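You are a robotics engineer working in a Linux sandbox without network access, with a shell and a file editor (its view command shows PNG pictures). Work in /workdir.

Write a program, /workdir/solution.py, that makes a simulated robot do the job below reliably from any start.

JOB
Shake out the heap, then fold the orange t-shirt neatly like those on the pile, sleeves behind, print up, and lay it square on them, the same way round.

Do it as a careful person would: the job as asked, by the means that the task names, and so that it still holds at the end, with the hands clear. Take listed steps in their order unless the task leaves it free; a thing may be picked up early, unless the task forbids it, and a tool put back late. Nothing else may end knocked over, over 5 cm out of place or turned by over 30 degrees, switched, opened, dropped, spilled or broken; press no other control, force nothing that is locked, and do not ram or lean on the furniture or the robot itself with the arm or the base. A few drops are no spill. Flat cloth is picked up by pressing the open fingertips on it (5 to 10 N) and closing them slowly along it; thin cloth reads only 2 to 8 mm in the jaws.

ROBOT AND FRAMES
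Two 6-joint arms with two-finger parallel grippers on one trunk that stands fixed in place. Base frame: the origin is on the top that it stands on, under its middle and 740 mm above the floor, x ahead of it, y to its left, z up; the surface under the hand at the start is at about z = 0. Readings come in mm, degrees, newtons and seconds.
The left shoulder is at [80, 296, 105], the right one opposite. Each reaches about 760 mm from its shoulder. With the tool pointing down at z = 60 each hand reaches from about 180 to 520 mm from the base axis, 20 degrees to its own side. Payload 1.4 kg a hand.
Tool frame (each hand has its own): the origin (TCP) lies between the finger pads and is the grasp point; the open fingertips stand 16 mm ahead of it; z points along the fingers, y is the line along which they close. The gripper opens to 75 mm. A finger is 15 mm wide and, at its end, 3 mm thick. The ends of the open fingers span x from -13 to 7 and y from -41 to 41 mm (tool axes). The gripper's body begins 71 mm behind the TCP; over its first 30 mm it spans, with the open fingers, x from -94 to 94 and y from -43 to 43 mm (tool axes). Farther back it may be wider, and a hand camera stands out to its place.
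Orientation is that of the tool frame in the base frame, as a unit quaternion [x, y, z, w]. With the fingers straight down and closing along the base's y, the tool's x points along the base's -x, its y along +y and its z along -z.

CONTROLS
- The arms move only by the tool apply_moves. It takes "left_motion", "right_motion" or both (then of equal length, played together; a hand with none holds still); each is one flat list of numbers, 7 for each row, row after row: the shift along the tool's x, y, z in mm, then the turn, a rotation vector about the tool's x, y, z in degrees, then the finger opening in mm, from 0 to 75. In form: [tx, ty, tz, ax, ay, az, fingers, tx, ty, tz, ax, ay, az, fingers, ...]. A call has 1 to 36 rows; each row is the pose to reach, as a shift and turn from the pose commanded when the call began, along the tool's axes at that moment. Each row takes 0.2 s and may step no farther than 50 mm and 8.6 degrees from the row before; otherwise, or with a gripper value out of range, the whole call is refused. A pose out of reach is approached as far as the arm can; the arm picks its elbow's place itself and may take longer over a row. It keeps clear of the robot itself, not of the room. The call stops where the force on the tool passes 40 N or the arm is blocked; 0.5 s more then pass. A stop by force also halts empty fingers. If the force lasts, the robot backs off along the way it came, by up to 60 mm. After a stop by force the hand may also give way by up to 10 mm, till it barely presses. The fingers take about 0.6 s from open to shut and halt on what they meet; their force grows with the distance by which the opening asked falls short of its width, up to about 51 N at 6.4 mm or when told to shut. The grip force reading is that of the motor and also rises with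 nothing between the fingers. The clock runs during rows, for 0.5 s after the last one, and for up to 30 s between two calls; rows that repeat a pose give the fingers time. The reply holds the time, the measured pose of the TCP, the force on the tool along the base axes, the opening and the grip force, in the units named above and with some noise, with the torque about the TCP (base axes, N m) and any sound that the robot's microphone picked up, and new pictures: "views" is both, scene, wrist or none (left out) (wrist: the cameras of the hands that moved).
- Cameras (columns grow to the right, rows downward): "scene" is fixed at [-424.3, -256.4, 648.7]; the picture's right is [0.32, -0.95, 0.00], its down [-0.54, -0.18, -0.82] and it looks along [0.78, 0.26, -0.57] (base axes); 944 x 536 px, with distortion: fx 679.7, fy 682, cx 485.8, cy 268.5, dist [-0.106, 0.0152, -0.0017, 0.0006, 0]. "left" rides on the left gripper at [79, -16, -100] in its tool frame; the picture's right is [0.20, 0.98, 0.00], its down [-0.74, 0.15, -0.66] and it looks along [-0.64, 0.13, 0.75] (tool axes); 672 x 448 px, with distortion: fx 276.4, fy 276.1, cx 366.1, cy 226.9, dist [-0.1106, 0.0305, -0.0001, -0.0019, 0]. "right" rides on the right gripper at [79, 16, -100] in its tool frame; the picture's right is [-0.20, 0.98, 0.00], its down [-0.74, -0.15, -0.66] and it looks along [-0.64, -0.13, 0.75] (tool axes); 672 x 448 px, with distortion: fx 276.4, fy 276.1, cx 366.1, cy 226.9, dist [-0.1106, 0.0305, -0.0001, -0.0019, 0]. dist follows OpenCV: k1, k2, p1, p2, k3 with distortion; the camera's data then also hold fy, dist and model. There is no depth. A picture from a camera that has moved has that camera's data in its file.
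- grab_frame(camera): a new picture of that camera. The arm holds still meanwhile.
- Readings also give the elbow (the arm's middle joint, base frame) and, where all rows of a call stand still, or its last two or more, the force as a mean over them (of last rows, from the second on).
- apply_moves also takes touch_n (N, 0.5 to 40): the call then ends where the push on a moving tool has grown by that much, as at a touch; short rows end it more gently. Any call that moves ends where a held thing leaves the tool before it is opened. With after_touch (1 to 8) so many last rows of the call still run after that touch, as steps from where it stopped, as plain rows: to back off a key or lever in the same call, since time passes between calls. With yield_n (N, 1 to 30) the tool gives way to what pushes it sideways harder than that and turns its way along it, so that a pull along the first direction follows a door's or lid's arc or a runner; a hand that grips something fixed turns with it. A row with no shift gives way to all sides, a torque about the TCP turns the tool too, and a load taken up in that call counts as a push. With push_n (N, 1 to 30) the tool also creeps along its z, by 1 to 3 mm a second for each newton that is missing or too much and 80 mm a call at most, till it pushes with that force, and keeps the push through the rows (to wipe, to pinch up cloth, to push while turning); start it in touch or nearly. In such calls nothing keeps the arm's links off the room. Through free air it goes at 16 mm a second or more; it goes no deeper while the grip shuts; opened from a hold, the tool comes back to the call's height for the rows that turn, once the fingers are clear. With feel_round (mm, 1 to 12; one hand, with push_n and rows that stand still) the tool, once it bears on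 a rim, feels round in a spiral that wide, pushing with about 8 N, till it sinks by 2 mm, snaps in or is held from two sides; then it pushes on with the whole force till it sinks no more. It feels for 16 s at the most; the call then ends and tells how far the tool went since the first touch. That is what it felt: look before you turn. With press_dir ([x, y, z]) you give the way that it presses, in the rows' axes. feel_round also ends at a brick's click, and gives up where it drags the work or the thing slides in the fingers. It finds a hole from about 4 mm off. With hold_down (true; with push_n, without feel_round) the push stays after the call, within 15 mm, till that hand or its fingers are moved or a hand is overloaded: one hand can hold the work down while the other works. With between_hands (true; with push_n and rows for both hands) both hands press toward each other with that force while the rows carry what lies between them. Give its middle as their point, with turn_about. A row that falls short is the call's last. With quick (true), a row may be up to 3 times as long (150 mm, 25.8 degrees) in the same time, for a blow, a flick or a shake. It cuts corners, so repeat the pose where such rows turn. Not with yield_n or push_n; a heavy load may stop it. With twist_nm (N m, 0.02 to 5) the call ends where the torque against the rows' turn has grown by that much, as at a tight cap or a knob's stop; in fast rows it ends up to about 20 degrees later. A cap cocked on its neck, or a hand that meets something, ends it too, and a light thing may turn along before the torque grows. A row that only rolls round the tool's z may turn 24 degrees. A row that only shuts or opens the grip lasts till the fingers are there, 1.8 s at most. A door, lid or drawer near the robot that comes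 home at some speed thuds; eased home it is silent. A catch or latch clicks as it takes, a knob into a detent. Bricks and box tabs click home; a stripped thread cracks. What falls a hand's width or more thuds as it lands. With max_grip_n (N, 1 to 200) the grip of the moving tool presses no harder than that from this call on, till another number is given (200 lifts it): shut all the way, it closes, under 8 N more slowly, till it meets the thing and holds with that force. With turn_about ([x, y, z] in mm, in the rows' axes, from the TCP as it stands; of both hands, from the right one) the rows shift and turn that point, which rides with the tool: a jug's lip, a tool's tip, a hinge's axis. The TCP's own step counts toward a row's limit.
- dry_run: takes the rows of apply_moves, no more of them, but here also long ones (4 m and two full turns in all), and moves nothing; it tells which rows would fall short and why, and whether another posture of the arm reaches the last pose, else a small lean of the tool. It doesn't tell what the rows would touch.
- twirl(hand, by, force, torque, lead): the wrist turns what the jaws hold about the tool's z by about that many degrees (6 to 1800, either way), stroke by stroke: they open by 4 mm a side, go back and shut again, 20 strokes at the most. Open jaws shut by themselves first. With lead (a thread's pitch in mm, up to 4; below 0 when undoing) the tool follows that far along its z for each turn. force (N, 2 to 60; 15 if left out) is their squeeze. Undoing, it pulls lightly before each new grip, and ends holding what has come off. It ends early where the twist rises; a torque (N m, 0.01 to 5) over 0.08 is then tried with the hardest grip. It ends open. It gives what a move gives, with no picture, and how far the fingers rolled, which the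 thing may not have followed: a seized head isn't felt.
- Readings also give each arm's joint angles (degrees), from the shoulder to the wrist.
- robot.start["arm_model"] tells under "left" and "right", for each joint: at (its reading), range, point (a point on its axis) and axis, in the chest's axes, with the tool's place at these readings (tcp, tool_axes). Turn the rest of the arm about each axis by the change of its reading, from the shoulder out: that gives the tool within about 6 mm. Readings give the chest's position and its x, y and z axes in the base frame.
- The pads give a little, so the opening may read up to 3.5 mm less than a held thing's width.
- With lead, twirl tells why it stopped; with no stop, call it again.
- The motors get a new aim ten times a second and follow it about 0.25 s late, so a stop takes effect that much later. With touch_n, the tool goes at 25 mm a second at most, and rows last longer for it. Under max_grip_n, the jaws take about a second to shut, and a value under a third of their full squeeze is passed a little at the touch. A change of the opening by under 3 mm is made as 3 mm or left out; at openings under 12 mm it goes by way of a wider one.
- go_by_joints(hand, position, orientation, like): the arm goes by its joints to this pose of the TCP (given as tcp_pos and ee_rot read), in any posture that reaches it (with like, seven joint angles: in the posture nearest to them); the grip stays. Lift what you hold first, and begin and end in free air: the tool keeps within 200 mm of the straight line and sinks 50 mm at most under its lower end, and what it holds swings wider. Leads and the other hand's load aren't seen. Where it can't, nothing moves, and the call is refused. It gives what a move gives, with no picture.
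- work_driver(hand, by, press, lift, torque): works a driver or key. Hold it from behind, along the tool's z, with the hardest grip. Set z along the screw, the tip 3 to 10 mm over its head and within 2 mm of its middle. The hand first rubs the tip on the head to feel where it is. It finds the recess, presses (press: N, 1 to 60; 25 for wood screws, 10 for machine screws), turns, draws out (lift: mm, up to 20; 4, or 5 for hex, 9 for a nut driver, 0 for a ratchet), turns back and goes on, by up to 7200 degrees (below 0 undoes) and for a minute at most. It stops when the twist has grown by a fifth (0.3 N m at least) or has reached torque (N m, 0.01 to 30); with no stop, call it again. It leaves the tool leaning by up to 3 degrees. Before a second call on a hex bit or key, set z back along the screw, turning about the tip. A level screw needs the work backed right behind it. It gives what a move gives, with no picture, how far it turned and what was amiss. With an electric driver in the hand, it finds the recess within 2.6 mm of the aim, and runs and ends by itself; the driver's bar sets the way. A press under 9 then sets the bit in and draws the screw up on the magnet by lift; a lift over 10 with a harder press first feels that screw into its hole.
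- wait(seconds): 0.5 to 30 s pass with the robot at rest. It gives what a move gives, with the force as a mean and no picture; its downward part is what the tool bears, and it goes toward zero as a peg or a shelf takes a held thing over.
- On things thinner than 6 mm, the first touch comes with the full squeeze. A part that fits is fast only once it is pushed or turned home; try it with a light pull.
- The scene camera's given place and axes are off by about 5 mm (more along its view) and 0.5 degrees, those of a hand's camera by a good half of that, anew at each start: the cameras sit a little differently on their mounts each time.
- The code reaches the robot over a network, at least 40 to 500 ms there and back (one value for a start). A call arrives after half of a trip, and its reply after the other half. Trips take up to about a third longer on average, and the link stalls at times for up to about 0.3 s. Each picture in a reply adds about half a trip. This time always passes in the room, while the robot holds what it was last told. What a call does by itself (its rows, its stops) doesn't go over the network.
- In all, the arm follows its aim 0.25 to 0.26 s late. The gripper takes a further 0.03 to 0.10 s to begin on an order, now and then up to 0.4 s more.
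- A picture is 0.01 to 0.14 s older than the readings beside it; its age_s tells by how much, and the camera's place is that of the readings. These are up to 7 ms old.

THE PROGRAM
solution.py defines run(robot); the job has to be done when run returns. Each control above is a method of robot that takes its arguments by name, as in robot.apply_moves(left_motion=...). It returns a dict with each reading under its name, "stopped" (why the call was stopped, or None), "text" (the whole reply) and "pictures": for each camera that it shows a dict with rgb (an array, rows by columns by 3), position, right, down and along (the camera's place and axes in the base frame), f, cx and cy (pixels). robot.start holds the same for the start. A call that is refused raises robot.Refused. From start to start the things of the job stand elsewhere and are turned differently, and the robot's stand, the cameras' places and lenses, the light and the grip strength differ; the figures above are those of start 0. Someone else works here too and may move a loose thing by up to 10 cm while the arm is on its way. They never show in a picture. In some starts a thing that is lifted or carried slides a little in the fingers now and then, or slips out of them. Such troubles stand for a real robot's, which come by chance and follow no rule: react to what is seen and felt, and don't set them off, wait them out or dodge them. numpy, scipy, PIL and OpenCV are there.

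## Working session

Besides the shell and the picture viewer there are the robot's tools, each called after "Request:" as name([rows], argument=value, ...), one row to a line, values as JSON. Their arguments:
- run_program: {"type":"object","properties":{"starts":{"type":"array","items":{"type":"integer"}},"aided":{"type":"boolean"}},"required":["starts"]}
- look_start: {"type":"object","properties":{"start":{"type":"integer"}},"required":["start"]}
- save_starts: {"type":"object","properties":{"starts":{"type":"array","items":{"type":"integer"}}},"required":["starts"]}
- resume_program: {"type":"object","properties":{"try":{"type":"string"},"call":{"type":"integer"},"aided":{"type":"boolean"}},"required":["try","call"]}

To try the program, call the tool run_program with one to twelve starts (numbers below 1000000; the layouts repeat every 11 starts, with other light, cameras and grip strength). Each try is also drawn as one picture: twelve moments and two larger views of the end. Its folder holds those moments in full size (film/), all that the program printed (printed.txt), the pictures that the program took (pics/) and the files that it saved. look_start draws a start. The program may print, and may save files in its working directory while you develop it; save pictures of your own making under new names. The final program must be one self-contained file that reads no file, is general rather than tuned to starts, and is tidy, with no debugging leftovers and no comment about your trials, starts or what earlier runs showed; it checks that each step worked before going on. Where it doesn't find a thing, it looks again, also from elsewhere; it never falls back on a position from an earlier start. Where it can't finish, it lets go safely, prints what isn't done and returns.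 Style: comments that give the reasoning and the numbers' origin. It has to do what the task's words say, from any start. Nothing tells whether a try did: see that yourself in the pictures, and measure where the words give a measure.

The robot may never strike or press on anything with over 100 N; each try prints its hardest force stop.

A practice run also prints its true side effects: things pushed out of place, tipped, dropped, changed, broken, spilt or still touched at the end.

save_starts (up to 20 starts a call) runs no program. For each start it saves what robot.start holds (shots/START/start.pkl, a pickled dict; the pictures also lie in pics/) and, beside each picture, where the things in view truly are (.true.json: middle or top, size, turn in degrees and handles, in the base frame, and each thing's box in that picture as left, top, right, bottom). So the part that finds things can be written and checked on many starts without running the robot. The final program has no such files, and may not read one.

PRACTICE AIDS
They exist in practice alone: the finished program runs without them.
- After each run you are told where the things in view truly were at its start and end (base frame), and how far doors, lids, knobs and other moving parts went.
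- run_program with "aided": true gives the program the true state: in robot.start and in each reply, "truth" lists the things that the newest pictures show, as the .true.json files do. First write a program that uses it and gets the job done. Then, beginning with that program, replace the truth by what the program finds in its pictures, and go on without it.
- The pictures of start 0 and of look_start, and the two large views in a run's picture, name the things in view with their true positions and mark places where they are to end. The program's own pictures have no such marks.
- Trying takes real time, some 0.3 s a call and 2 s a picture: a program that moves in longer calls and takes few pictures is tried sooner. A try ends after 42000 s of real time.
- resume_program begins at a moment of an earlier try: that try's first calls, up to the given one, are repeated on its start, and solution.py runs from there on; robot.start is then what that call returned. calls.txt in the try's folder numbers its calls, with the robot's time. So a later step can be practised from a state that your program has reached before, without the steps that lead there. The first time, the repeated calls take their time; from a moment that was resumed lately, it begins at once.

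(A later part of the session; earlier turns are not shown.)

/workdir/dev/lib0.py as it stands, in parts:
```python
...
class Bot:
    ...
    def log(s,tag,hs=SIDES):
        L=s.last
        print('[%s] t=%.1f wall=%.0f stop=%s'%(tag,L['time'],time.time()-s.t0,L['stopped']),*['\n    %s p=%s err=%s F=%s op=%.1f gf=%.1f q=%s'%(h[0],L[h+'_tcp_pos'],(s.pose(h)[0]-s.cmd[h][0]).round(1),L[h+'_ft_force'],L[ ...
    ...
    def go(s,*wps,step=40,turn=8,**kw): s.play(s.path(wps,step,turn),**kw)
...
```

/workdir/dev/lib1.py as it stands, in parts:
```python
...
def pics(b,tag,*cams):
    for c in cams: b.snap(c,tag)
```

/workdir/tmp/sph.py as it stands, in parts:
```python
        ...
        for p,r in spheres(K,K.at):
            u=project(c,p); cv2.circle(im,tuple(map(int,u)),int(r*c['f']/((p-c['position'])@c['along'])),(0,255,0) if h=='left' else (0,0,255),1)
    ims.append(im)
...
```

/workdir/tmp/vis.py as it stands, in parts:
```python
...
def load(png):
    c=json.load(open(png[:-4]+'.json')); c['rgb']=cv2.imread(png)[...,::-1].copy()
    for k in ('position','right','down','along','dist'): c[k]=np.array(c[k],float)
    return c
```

View /workdir/tmp/a.png

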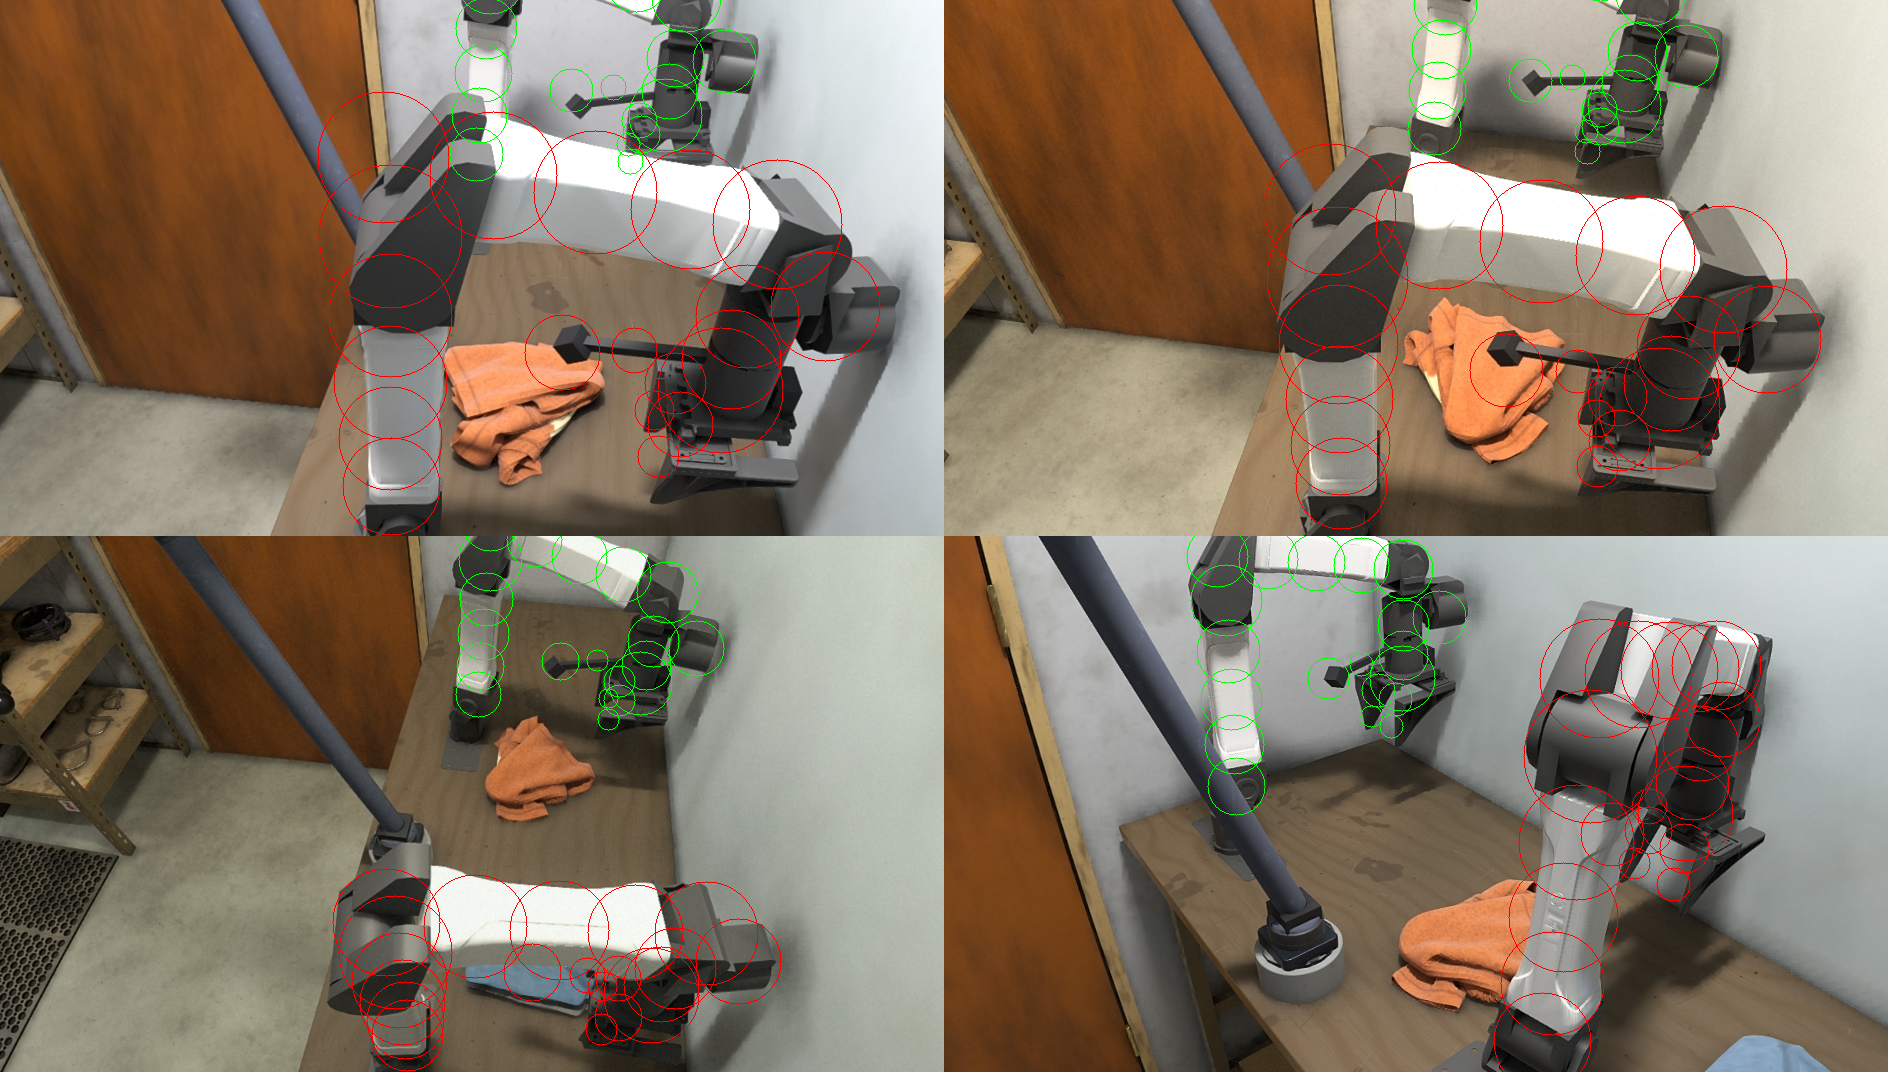

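```bash
cd /workdir; mkdir -p src; cat > src/a_motion.py <<'EOF'
import cv2
import numpy as np
from scipy import ndimage
from scipy.spatial.transform import Rotation

HANDS = ("left", "right")
OTHER = {"left": "right", "right": "left"}
SIDE = {"left": 1.0, "right": -1.0}          # sign of the arm's y
JOINTS = [0, 1, 3, 4, 5, 6]                  # the third of the seven readings is a dummy
TIP = np.array([-3.0, 0.0, 16.0])            # middle of the fingertips' ends, tool frame
OPEN = 75.0
ROW_MM, ROW_DEG = 48.0, 8.3                  # just inside a row's limits of 50 mm and 8.6 degrees


class Trouble(Exception):
    """A step did not work; the message says what was seen or felt."""


# ---------------------------------------------------------------- geometry

def unit(v):
    v = np.asarray(v, float)
    return v / (np.linalg.norm(v, axis=-1, keepdims=True) + 1e-12)


def heading(v):
    return float(np.degrees(np.arctan2(v[1], v[0])))


def direction(degrees):
    return np.array([np.cos(np.radians(degrees)), np.sin(np.radians(degrees))])


def wrap(degrees):
    return (degrees + 180.0) % 360.0 - 180.0


def turn(rotvec_degrees):
    return Rotation.from_rotvec(np.radians(rotvec_degrees)).as_matrix()


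def turn_between(a, b):
    """Rotation vector (degrees, in a's axes) that takes orientation a to b."""
    return np.degrees(Rotation.from_matrix(a.T @ b).as_rotvec())


def tool(yaw, lean=0.0):
    """Fingers down, closing square to the heading `yaw` and leaning to point that way."""
    return turn([0, 0, yaw]) @ turn([0, 180.0 - lean, 0])


def xyz(xy, z):
    return np.array([xy[0], xy[1], z], float)


# ---------------------------------------------------------------- one arm

class Room:
    """The bounds of the free space over the table, and the robot's fixed parts as balls."""

    def __init__(self):
        self.far, self.left, self.right = 435.0, 440.0, -420.0      # cautious, until measured
        mast = [[0, 0, 30, 55], [0, 0, 90, 40], [-25, 0, 170, 30], [-50, 0, 250, 30]]
        columns = [[60, side * 300, z, 45] for side in (1, -1) for z in (30, 90)]
        self.fixed = np.array(mast + columns, float)


class Arm:
    """Kinematics of one arm, both as the motors read it and as it truly stands."""

    # Balls that cover the hand, tool frame: x, y, z, radius (from the gripper's stated spans).
    HAND = np.array([[-45, 0, -160, 38], [-45, 0, -115, 40], [-70, 32, -72, 24], [-70, -32, -72, 24],
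                     [-15, 25, -62, 26], [-15, -25, -62, 26], [30, 0, -110, 16], [85, 0, -105, 24],
                     [-3, 22, -14, 20], [-3, -22, -14, 20]], float)

    def __init__(self, name, start, room):
        model, chest = start["arm_model"][name], np.array(start["chest position"])
        self.name, self.room = name, room
        self.zero = np.array(model["at"])[JOINTS]
        self.limits = np.array(model["range"])[JOINTS] + [2.0, -2.0]
        axes = unit(np.array(model["axis"])[JOINTS])
        self.cross = np.cross(np.eye(3), axes[:, None])
        self.axes, self.points = axes, np.array(model["point"])[JOINTS] + chest
        self.base = self.points[0, :2]
        self.tcp = np.array(model["tcp"]) + chest
        self.axes0 = Rotation.from_matrix(np.array(model["tool_axes"]).T).as_matrix()
        _, shoulder, elbow, wrist, motor, _ = self.points
        ahead = axes[4] * np.sign((motor - wrist) @ axes[4])
        hump = 55 * unit(np.cross(wrist - elbow, axes[2]))     # the forearm starts off the elbow's axis
        balls = [(1, shoulder + f * (elbow - shoulder), 40) for f in (0.25, 0.5, 0.75, 1.0)]
        balls += [(2, elbow + f * (wrist - elbow) + (1 - f) * hump, 40) for f in (0, 0.25, 0.5, 0.75, 1)]
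        balls += [(3, motor + 25 * ahead, 42)]
        balls += [(5, self.tcp + self.axes0 @ b[:3], b[3]) for b in self.HAND]
        self.link, self.centres, self.radii = (np.array(v) for v in zip(*balls))
        # What the calibration finds: joint offsets, a shift, and how the camera sits on its mount.
        self.offset, self.shift = np.zeros(6), np.zeros(3)
        self.mount_turn, self.mount_shift = np.zeros(3), np.zeros(3)
        lens = start["pictures"][name]
        place, axes_now = np.array(start[name + "_tcp_pos"]), Rotation.from_quat(start[name + "_ee_rot"]).as_matrix()
        self.lens_at = axes_now.T @ (lens["position"] - place)
        self.lens_axes = axes_now.T @ np.stack([lens["right"], lens["down"], lens["along"]], 1)
        self.q, self.grip = self.zero.copy(), OPEN         # as commanded
        self.commanded = (place, axes_now)

    def links(self, q):
        """Each link's turn and shift away from the start posture, for rows of joint readings."""
        angle = np.radians(np.atleast_2d(q) - self.zero)[..., None, None]
        own = np.eye(3) + np.sin(angle) * self.cross + (1 - np.cos(angle)) * (self.cross @ self.cross)
        slip = self.points - (own @ self.points[..., None])[..., 0]
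        turns, shifts = [own[:, 0]], [slip[:, 0]]
        for i in range(1, 6):
            shifts.append(shifts[-1] + (turns[-1] @ slip[:, i, :, None])[..., 0])
            turns.append(turns[-1] @ own[:, i])
        return np.stack(turns, 1), np.stack(shifts, 1)

    def read_pose(self, q):
        turns, shifts = self.links(q)
        return turns[:, 5] @ self.tcp + shifts[:, 5], turns[:, 5] @ self.axes0

    def true_pose(self, q):
        """TCP, tool axes and the balls' centres, with the calibration applied."""
        turns, shifts = self.links(q + self.offset)
        shifts = shifts + self.shift
        balls = (turns[:, self.link] @ self.centres[..., None])[..., 0] + shifts[:, self.link]
        return turns[:, 5] @ self.tcp + shifts[:, 5], turns[:, 5] @ self.axes0, balls

    def tip(self, q=None):
        tcp, axes, _ = self.true_pose(self.q if q is None else q)
        return tcp[0] + axes[0] @ TIP

    def orientation(self, q=None):
        return self.true_pose(self.q if q is None else q)[1][0]

    def lens(self, tcp, axes):
        return tcp + axes @ (self.lens_at + self.mount_shift), axes @ turn(self.mount_turn) @ self.lens_axes

    def balls(self, q=None):
        return np.c_[self.true_pose(self.q if q is None else q)[2][0], self.radii]

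    def crowding(self, q, balls, others):
        """By how many mm (or degrees) each clearance is missed; zeros where there is room."""
        room, r = self.room, self.radii
        hand, n = balls[:, -len(self.HAND):], len(balls)
        gaps = [room.far - 12 - r - balls[..., 0], room.left - 12 - r - balls[..., 1],
                balls[..., 1] - r - 12 - room.right, (balls[..., 2] - r - 4)[:, :-2],
                2 * (q - self.limits[:, 0]), 2 * (self.limits[:, 1] - q)]
        # The robot blocks its arms some 35 mm from each other, and nearer than that to itself.
        for mine, mine_r, theirs, their_r, margin in (
                (balls[:, 4:], r[4:], others[None, :, :3], others[:, 3], 38),
                (hand, self.HAND[:, 3], room.fixed[None, :, :3], room.fixed[:, 3], 15),
                (hand, self.HAND[:, 3], balls[:, :4], r[:4], 12)):
            apart = np.linalg.norm(mine[:, :, None] - theirs[:, None], axis=-1)
            gaps.append((apart - mine_r[:, None] - their_r - margin).min(2).reshape(n, -1))
        return np.maximum(-np.hstack(gaps), 0)

    def solve(self, task, q, others, steps=40):
        """The posture near q that best meets task(tcp, axes) = 0 while it keeps its clearances.

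        Returns the posture, the cost that remains and the worst missed clearance."""
        probe = np.vstack([np.zeros(6), 0.02 * np.eye(6)])
        best, damping = None, 0.02
        for _ in range(steps):
            tcp, axes, balls = self.true_pose(q + probe)
            crowding = self.crowding(q + probe, balls, others)
            miss = np.hstack([task(tcp, axes), 2 * crowding])
            cost = miss[0] @ miss[0]
            if best is None or cost < best[1]:
                settled = best is not None and best[1] - cost < 1e-3 * cost + 0.01
                best, damping = (q, cost, crowding[0].max(), miss), damping / 3
                if settled:
                    break
            else:
                damping = 6 * damping + 0.05
            slope = (best[3][1:] - best[3][0]) / 0.02
            step = np.linalg.solve(slope @ slope.T + damping * np.eye(6), -slope @ best[3][0])
            q = best[0] + step * min(1.0, 25.0 / (np.abs(step).max() + 1e-9))
        return best[:3]


def reach(tip, axes, firm=(0.6, 0.2, 0.4), exact=3.0):
    """Task: the fingertips at `tip`. The orientation gives way, most easily about the closing line."""
    def task(tcp, now):
        return np.hstack([exact * (tcp + now @ TIP - tip), turn_between(axes, now) * firm])
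    return task


# ---------------------------------------------------------------- both arms

class Mover:
    """Plans paths in joint space and plays them as rows."""

    def __init__(self, robot):
        self.robot, self.reply, self.room = robot, robot.start, Room()
        self.arms = {h: Arm(h, robot.start, self.room) for h in HANDS}
        for h in HANDS:
            self.anchor(h)

    def joints(self, h):
        return np.array(self.reply[h + "_joint angles"])[JOINTS]

    def anchor(self, h):
        """Rows count from the commanded pose, which can't be read: command the present one."""
        arm, place, quaternion = self.arms[h], self.reply[h + "_tcp_pos"], self.reply[h + "_ee_rot"]
        arm.q, arm.commanded = self.joints(h), (np.array(place), Rotation.from_quat(quaternion).as_matrix())
        try:
            self.reply = self.robot.go_by_joints(hand=h, position=list(place), orientation=list(quaternion),
                                                 like=list(self.reply[h + "_joint angles"]))
        except self.robot.Refused:
            pass            # the measured pose is then the best guess, good to some millimetres

    def posture(self, h, tip, axes, near=None, others=None, **weights):
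        arm = self.arms[h]
        others = self.arms[OTHER[h]].balls() if others is None else others
        return arm.solve(reach(np.asarray(tip, float), axes, **weights), arm.q if near is None else near, others)

    def postures(self, aims, near):
        """Postures for {hand: (tip, axes)}; with two hands, each makes room for the other."""
        q = dict(near)
        for lap in range(1 if len(aims) == 1 else 3):
            for h, (tip, axes) in aims.items():
                others = self.arms[OTHER[h]].balls(q[OTHER[h]])
                if len(aims) == 2 and lap < 2:      # share the way out: first half the overlap each
                    others = others - [0, 0, 0, (1000, 15)[lap]]
                q[h] = self.posture(h, tip, axes, q[h], others)[0]
        return q

    def stretch_of(self, h, a, b):
        """The share of one row's limit that the step between two postures takes."""
        tcp, axes = self.arms[h].read_pose(np.array([a, b]))
        return max(np.linalg.norm(tcp[1] - tcp[0]) / ROW_MM, np.linalg.norm(turn_between(*axes)) / ROW_DEG)

    def leg(self, a, b, hands, straight, pace, rows):
        """Postures, one a row, from a to b; the fingertips go straight, or as the joints take them."""
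        def blend(f):
            return {h: a[h] + f * (b[h] - a[h]) for h in HANDS}

        quarters = [blend(f) for f in np.linspace(0, 1, 5)]
        length = max(sum(self.stretch_of(h, u[h], v[h]) for u, v in zip(quarters, quarters[1:])) for h in hands)
        n = max(rows, int(np.ceil(1.05 * length / pace)))
        path = [a]
        for k in range(1, n):
            f, guide, q = k / n, blend(k / n), dict(path[-1])
            for h in hands:
                arm = self.arms[h]
                tip = (1 - f) * arm.tip(a[h]) + f * arm.tip(b[h]) if straight else arm.tip(guide[h])
                task = reach(tip, arm.orientation(guide[h]), (0.5, 0.5, 0.5), 3.0 if straight else 0.3)
                q[h] = arm.solve(task, q[h] + (b[h] - a[h]) / n, self.arms[OTHER[h]].balls(guide[OTHER[h]]), 8)[0]
            path.append(q)
        return path[1:] + [b]

    def move(self, *steps, pace=1.0, **options):
        """Plays steps in one go. A step holds for each moving hand (tip, axes) or a joint posture.

        It may also hold "grip" (one opening, or one a hand), "rows" (at least so many) and "pace"
        (share of the greatest speed). Returns None, or why the robot stopped short."""
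        hands = [h for h in HANDS if any(h in s or h in np.atleast_1d(s.get("hold", ())) for s in steps)]
        q = {h: self.arms[h].q for h in HANDS}
        grip = {h: self.arms[h].grip for h in HANDS}
        limit = 3.0 if options.get("quick") else 1.0
        rows = []
        for step in steps:
            aims = {h: step[h] for h in hands if isinstance(step.get(h), tuple)}
            given = {h: np.asarray(step[h], float) for h in hands if h in step and h not in aims}
            goal = self.postures(aims, {**q, **given}) if aims else {**q, **given}
            path = self.leg(q, goal, hands, step.get("straight", not given), limit * step.get("pace", pace),
                            step.get("rows", 1))
            want = step.get("grip", {})
            want = {**grip, **(want if isinstance(want, dict) else dict.fromkeys(hands, want))}
            for k, there in enumerate(path, 1):
                parts = int(max(self.stretch_of(h, q[h], there[h]) for h in hands) / limit) + 1
                for part in range(1, parts + 1):
                    f = (k - 1 + part / parts) / len(path)
                    rows.append({h: (q[h] + part / parts * (there[h] - q[h]), grip[h] + f * (want[h] - grip[h]))
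                                 for h in hands})
                q = there
            grip = want
        for first in range(0, len(rows), 36):
            why = self.play(rows[first:first + 36], options)
            if why:
                return why
        return None

    def play(self, rows, options):
        motions, poses = {}, {}
        for h in rows[0]:
            place, axes = self.arms[h].commanded
            poses[h] = self.arms[h].read_pose(np.array([row[h][0] for row in rows]))
            table = np.c_[(poses[h][0] - place) @ axes, turn_between(axes, poses[h][1]), [row[h][1] for row in rows]]
            motions[h + "_motion"] = table.ravel().tolist()
        self.reply = self.robot.apply_moves(**motions, **options)
        why = self.reply["stopped"]
        for h in rows[0]:
            arm = self.arms[h]
            arm.q, arm.grip = rows[-1][h]
            arm.commanded = (poses[h][0][-1], poses[h][1][-1])
            # Pressing and sagging leave the hand up to 25 mm from its command; more is a cut-off call.
            if not why and np.linalg.norm(self.reply[h + "_tcp_pos"] - arm.commanded[0]) > 35:
                why = "the %s hand fell short of its path" % h
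        if why:
            for h in rows[0]:
                arm = self.arms[h]
                arm.q = self.joints(h)
                arm.commanded = (np.array(self.reply[h + "_tcp_pos"]),
                                 Rotation.from_quat(self.reply[h + "_ee_rot"]).as_matrix())
                if arm.grip > 0 or self.reply[h + "_opening"] > 15:
                    arm.grip = float(np.clip(self.reply[h + "_opening"], 0, OPEN))
        return why
EOF
cat > src/b_vision.py <<'EOF'


# ---------------------------------------------------------------- pictures

class Picture:
    """A picture with its lens and the camera's best known place."""

    def __init__(self, data, hand=None, q=None, grip=OPEN):
        self.rgb, self.hand, self.q, self.grip = data["rgb"], hand, q, grip
        self.matrix = np.array([[data["f"], 0, data["cx"]], [0, data.get("fy", data["f"]), data["cy"]], [0, 0, 1.0]])
        self.dist = np.array(data.get("dist", np.zeros(5)), float)
        self.place = np.array(data["position"], float)
        self.axes = np.stack([data["right"], data["down"], data["along"]], 1).astype(float)
        self.wood = None

    def project(self, points):
        d = (np.asarray(points, float) - self.place) @ self.axes
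        x, y = (d[..., i] / np.maximum(d[..., 2], 1.0) for i in (0, 1))
        k1, k2, p1, p2, k3 = self.dist
        r2 = x * x + y * y
        k = 1 + r2 * (k1 + r2 * (k2 + r2 * k3))
        uv = np.stack([x * k + 2 * p1 * x * y + p2 * (r2 + 2 * x * x), y * k + p1 * (r2 + 2 * y * y) + 2 * p2 * x * y], -1)
        uv = uv * self.matrix.diagonal()[:2] + self.matrix[:2, 2]
        return np.where(((d[..., 2] > 1) & (r2 < 3.5))[..., None], uv, -1000.0).astype(np.float32)

    def sample(self, image, points, outside=0):
        uv = self.project(points)
        return cv2.remap(image, uv[..., 0], uv[..., 1], cv2.INTER_LINEAR, borderValue=(outside,) * 4)

    def logs(self):
        return np.log(cv2.GaussianBlur(self.rgb.astype(np.float32), (0, 0), 0.7) + 4)


class Grid:
    """A map of part of the table: rows run against x and columns against y."""

    def __init__(self, x, y, cell):
        self.cell, self.corner = cell, np.array([x[1], y[1]], float)
        self.xy = np.stack(np.meshgrid(np.arange(x[1], x[0], -cell), np.arange(y[1], y[0], -cell), indexing="ij"), -1)

    def at(self, z):
        return np.dstack([self.xy, np.full(self.xy.shape[:2], float(z))])

    def to_xy(self, row_col):
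        return self.corner - self.cell * np.asarray(row_col, float)

    def to_cell(self, xy):
        return (self.corner - np.asarray(xy, float)) / self.cell

    def read(self, image, xy):
        cells = self.to_cell(xy)
        return ndimage.map_coordinates(np.asarray(image, np.float32), [cells[..., 0], cells[..., 1]], order=1, mode="nearest")


def blur(image, sigma, weight=None):
    if weight is None:
        return cv2.GaussianBlur(np.asarray(image, np.float32), (0, 0), sigma)
    return blur(image * weight, sigma) / (blur(weight, sigma) + 1e-4)


def disc(radius):
    return cv2.getStructuringElement(cv2.MORPH_ELLIPSE, (2 * int(radius) + 1,) * 2)


def morph(mask, operation, radius):
    return cv2.morphologyEx(mask.astype(np.uint8), operation, disc(radius)) > 0


def chroma(logs):
    """log(R/G) and log(G/B): shade drops out, and a colour cast only shifts them."""
    return logs[..., :2] - logs[..., 1:]


def unhidden(picture, arms):
    """Which pixels are not covered by the camera's own gripper or by an arm."""
    free = np.ones(picture.rgb.shape[:2], np.uint8)
    for h, arm in arms.items():
        balls = picture.balls[h]
        if h == picture.hand:
            balls = balls[:9]
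            tcp, axes, _ = arm.true_pose(picture.q)
            half = picture.grip / 2
            parts = [[(x, s * (half + w), z) for x, w, z in ((9, -3, 19), (9, 5, 19), (-15, -3, 19), (-15, 5, 19),
                                                             (10, -3, -58), (10, 30, -52), (-96, -3, -58), (-96, 30, -52))]
                     for s in (1, -1)]
            parts.append([(x, y, z) for x in (6, -96) for y in np.linspace(-62, 62, 7) for z in (-54, -85)])
            for part in parts:
                uv = picture.project(tcp[0] + np.array(part, float) @ axes[0].T)
                cv2.fillConvexPoly(free, cv2.convexHull(uv[uv[:, 0] > -999].astype(np.int32)), 0)
        for ball in balls:
            sight = unit(ball[:3] - picture.place)
            across = unit(np.cross(sight, [0.3, 0.2, 1.0]))
            ring = np.array([direction(a) for a in range(0, 360, 30)]) @ [across, np.cross(sight, across)]
            uv = picture.project(ball[:3] + 1.1 * ball[3] * ring)
            if (uv[:, 0] > -999).sum() > 2:
                cv2.fillConvexPoly(free, cv2.convexHull(uv[uv[:, 0] > -999].astype(np.int32)), 0)
    free[:2], free[-2:], free[:, :2], free[:, -2:] = 0, 0, 0, 0
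    return cv2.erode(free, disc(4))


def wood_colour(picture):
    """The chroma of the bare table in this picture: the commonest one where the table should be."""
    if picture.wood is None:
        points = Grid((100, 420), (-420, 420), 5.0).at(0)
        seen = picture.sample(picture.free, points) > 0
        colours = picture.sample(chroma(picture.logs()), points)[seen]
        counts, a, b = np.histogram2d(*colours.T, bins=75, range=[[-0.4, 1.1]] * 2)
        i, j = np.unravel_index(blur(counts, 1.2).argmax(), counts.shape)
        picture.wood = np.array([a[i], b[j]], np.float32) + 0.01
    return picture.wood


def bare_wood(picture, grid):
    """Log brightness of the table from above, and where bare wood is seen."""
    points = grid.at(0)
    logs = picture.sample(picture.logs(), points)
    off = np.abs(blur(chroma(logs), 1.5) - wood_colour(picture))
    bare = (picture.sample(picture.free, points) > 0) & (off[..., 0] < 0.08) & (off[..., 1] < 0.11)
    return logs.mean(-1), bare & (logs[..., 0] < np.log(252))


# ---------------------------------------------------------------- calibration

def grain(picture, grid):
    """The wood's grain and marks from above, evened out in contrast so that shadows drop out."""
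    shade, bare = bare_wood(picture, grid)
    steep = picture.place[2] / np.linalg.norm(grid.at(0) - picture.place, axis=-1) > 0.42
    bare = morph(morph(bare & steep, cv2.MORPH_CLOSE, 1), cv2.MORPH_ERODE, 2).astype(np.float32)
    detail = blur(shade, 1.0, bare) - blur(shade, 3.5, bare)
    return bare * detail / np.sqrt(blur(detail ** 2, 8, bare) + 1e-5), cv2.blur(bare, (49, 49))


def match_grain(first, second, grid, search, tolerance):
    """Pairs of table points that show the same patch of grain in two pictures."""
    (a, a_share), (b, b_share), half = first, second, 24
    b = cv2.copyMakeBorder(b, *[search] * 4, cv2.BORDER_CONSTANT)
    pairs = []
    for i in range(half, a.shape[0] - half, half):
        for j in range(half, a.shape[1] - half, half):
            if a_share[i, j] < 0.7 or b_share[i, j] < 0.6:
                continue
            fit = cv2.matchTemplate(b[i - half:i + half + 1 + 2 * search, j - half:j + half + 1 + 2 * search],
                                    a[i - half:i + half + 1, j - half:j + half + 1], cv2.TM_CCORR_NORMED)
            _, top, _, (x, y) = cv2.minMaxLoc(fit)
            if top > 0.4 and 0 < x < 2 * search and 0 < y < 2 * search:
                dy, dx = ((q - p) / (2 * (2 * top - p - q) + 1e-9)
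                          for p, q in ((fit[y - 1, x], fit[y + 1, x]), (fit[y, x - 1], fit[y, x + 1])))
                pairs.append(grid.to_xy([[i, j], [i + y + dy - search, j + x + dx - search]]))
    if len(pairs) < 6:
        return np.zeros((0, 2, 2))
    pairs = np.array(pairs)
    _, agree = cv2.estimateAffine2D(pairs[:, 0].copy(), pairs[:, 1].copy(), ransacReprojThreshold=tolerance)
    return pairs[agree.ravel() > 0] if agree is not None and agree.sum() >= 6 else pairs[:0]


def camera_slopes(arm, q):
    """How a hand camera's turn (degrees) and place (mm) follow the arm's 15 unknown errors."""
    turns, shifts = arm.links(np.array([q, arm.zero]))
    axes = (turns @ arm.axes[..., None])[..., 0]
    points = (turns @ arm.points[..., None])[..., 0] + shifts
    tcp, tool_axes = arm.read_pose(np.array([q, arm.zero]))
    # The errors are taken about the start posture, where the TCP is right to a few millimetres.
    home = np.radians(np.cross(axes[1], tcp[1] - points[1])).T
    swing = np.radians(np.cross(axes[0], arm.lens(tcp[0], tool_axes[0])[0] - points[0])).T
    none = np.zeros((3, 3))
    return np.block([[axes[0].T, none, tool_axes[0], none], [swing - home, np.eye(3), none, tool_axes[0]]]), home


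def calibrate(pictures, arms):
    """Finds the arms' and cameras' errors that make all pictures agree about the table's grain.

    The hands stand 2 to 6 degrees from their readings, which is centimetres on the table. Nearly
    all of it acts as fixed offsets of the wrist's joints. Returns the number of matched patches."""
    n, grid = len(pictures), Grid((-50, 450), (-640, 640), 1.5)
    spread = np.r_[0.4, 0.4, 0.5, 2.0, 2.0, 2.5, [2.5] * 3, [0.3] * 3, [2.2] * 3]
    slopes, own = np.zeros((n, 6, 2, 15)), np.tile([0.5] * 3 + [6.0] * 3, (n, 1))      # scene camera, as stated
    for i, p in enumerate(pictures):
        if p.hand:
            slopes[i, :, HANDS.index(p.hand)] = camera_slopes(arms[p.hand], p.q)[0]
            own[i] = [0.25] * 3 + [1.0] * 3            # play in the joints, different in each picture
    slopes, prior = slopes.reshape(6 * n, 30), np.tile(spread, 2) ** 2
    stiffness = np.linalg.inv(slopes * prior @ slopes.T + np.diag(own.ravel() ** 2))
    places, axes = np.array([p.place for p in pictures]), np.array([p.axes for p in pictures])
    errors, count = np.zeros((n, 6)), 0

    def on_table(errors, which, rays):
        origin, ray = (places + errors[:, 3:])[which], ((turn(errors[:, :3]) @ axes)[which] @ rays[..., None])[..., 0]
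        return origin[:, :2] - ray[:, :2] * (origin[:, 2] / ray[:, 2])[:, None]

    for search, scale in ((30, 6.0), (8, 1.5)):          # coarse, then fine: cells to search, mm to tolerate
        grains = [grain(p, grid) for p in pictures]
        found = [(i, j, match_grain(grains[i], grains[j], grid, search, 2 * scale)) for i in range(n) for j in range(i)]
        which = np.concatenate([np.tile([i, j], (len(m), 1)) for i, j, m in found])
        spots, count = np.concatenate([m for _, _, m in found]), len(which)
        if count == 0:
            break
        sight = np.dstack([spots, np.zeros((count, 2))]) - np.array([p.place for p in pictures])[which]
        rays = (sight[:, :, None] @ np.array([p.axes for p in pictures])[which])[:, :, 0]
        for _ in range(8):
            hits = [on_table(errors, which[:, s], rays[:, s]) for s in (0, 1)]
            miss, slope = hits[0] - hits[1], np.zeros((count, 2, n, 6))
            for k, nudge in enumerate(0.01 * np.eye(6)):
                for s, sign in ((0, 100), (1, -100)):
                    slope[np.arange(count), :, which[:, s], k] = sign * (on_table(errors + nudge, which[:, s], rays[:, s]) - hits[s])
            # Neighbouring patches overlap and err together, so each counts as if good to 3 mm only.
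            weight = np.repeat(1 / (1 + (miss ** 2).sum(1) / scale ** 2) / 9, 2)
            slope = slope.reshape(2 * count, 6 * n)
            errors -= np.linalg.solve(slope.T * weight @ slope + stiffness,
                                      slope.T @ (weight * miss.ravel()) + stiffness @ errors.ravel()).reshape(n, 6)
        for p, place, frame, error in zip(pictures, places, axes, errors):
            p.place, p.axes = place + error[3:], turn(error[:3]) @ frame
    for h, found in zip(HANDS, (prior * (slopes.T @ stiffness @ errors.ravel())).reshape(2, 15)):
        arm = arms[h]
        arm.shift = found[6:9] - camera_slopes(arm, arm.zero)[1] @ found[:6]
        arm.offset, arm.mount_turn, arm.mount_shift = found[:6], found[9:12], found[12:]
    return count
EOF
cat > tmp/t1.py <<'EOF'
import sys,pickle,time
exec(open('/workdir/src/a_motion.py').read()+open('/workdir/src/b_vision.py').read())
np.set_printoptions(suppress=True,linewidth=170)
ims=[]
for st in (0,2,5,4):
    s=pickle.load(open(f'../shots/{st}/start.pkl','rb')); room=Room(); arms={h:Arm(h,s,room) for h in HANDS}
    rec=pickle.load(open(f'../runs/005_start{st}/rec.pkl','rb')); pics=[]; cur={h:arms[h].zero for h in HANDS}; nh={'left':0,'right':0}
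    for r in rec:
        cur[r['h']]=r['q']; nh[r['h']]+=r['tag']=='h'
        if r['tag'] in('start','v480','v400x') or r['tag']=='h' and nh[r['h']]==2:
            c=r['cam']; c['rgb']=cv2.imdecode(c['rgb'],1); p=Picture(c,r['h'],r['q']); p.balls={h:arms[h].balls(cur[h]) for h in HANDS}; pics.append(p)
    p=Picture(s['pictures']['scene']); p.balls={h:arms[h].balls() for h in HANDS}; pics.append(p)
    for p in pics: p.free=unhidden(p,arms)
    t=time.time(); n=calibrate(pics,arms); print(st,len(pics),n,time.time()-t)
    for h in HANDS:
        a=arms[h]; q=np.array([71,18,87,75,90,-54.]); print('  ',h,a.offset.round(1),a.shift.round(1),a.mount_shift.round(1),(a.true_pose(q)[0]-a.read_pose(q)[0]).round(1))
    for p in (pics[2],pics[6],pics[-1]):
        im=p.rgb[...,::-1].copy(); im[p.free==0,1]//=2; ims.append(cv2.resize(im,(600,400)))
cv2.imwrite('a.png',np.vstack([np.hstack(ims[i:i+3]) for i in (0,3,9)]))
EOF
cd tmp; OMP_NUM_THREADS=1 python3 t1.py
```

```text
0 9 736 3.873206853866577
   left [-0.2 -0.   0.2  2.6 -0.6 -1.8] [12.4 -1.2 -1.8] [-1.7 -1.1 -2. ] [[ 9.1  8.9 -1.3]]
   right [-0.1  0.4  0.1 -0.7  0.4  0.5] [-3.4 -1.1  0.3] [-2.4 -1.9  0.1] [[-1.5  0.8 -2.2]]
2 9 957 3.7124431133270264
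   left [-0.1  0.1  0.2  0.5 -0.8 -0.7] [ 3.9  2.7 -3. ] [-0.2  1.5  0.9] [[ 2.   4.6 -4.6]]
   right [ 0.4 -0.   0.   3.5  2.9 -1.2] [12.9  7.4 -4.3] [-2.7  0.8  0. ] [[15.1 -7.4 -0.3]]
5 9 1062 3.609713554382324
   left [-0.2  0.1 -0.1 -2.2 -0.6 -5.1] [-8.5 -1.1 -2.1] [-2.8  0.4  2.6] [[ -2.8 -12.6  -3.7]]
   right [-0.4  0.4  0.2  1.3 -0.9 -1.5] [6.3 1.9 1. ] [-1.2  1.  -1.3] [[ 4.5 -3.6 -1.6]]
4 9 163 2.803405284881592
   left [-0.1  0.2  0.1 -0.7  0.6  3.2] [-1.9  0.3  1.4] [-0.7  0.9 -1.6] [[-0.9  0.4  0. ]]
   right [0. 0. 0. 0. 0. 0.] [0. 0. 0.] [0. 0. 0.] [[0. 0. 0.]]
```

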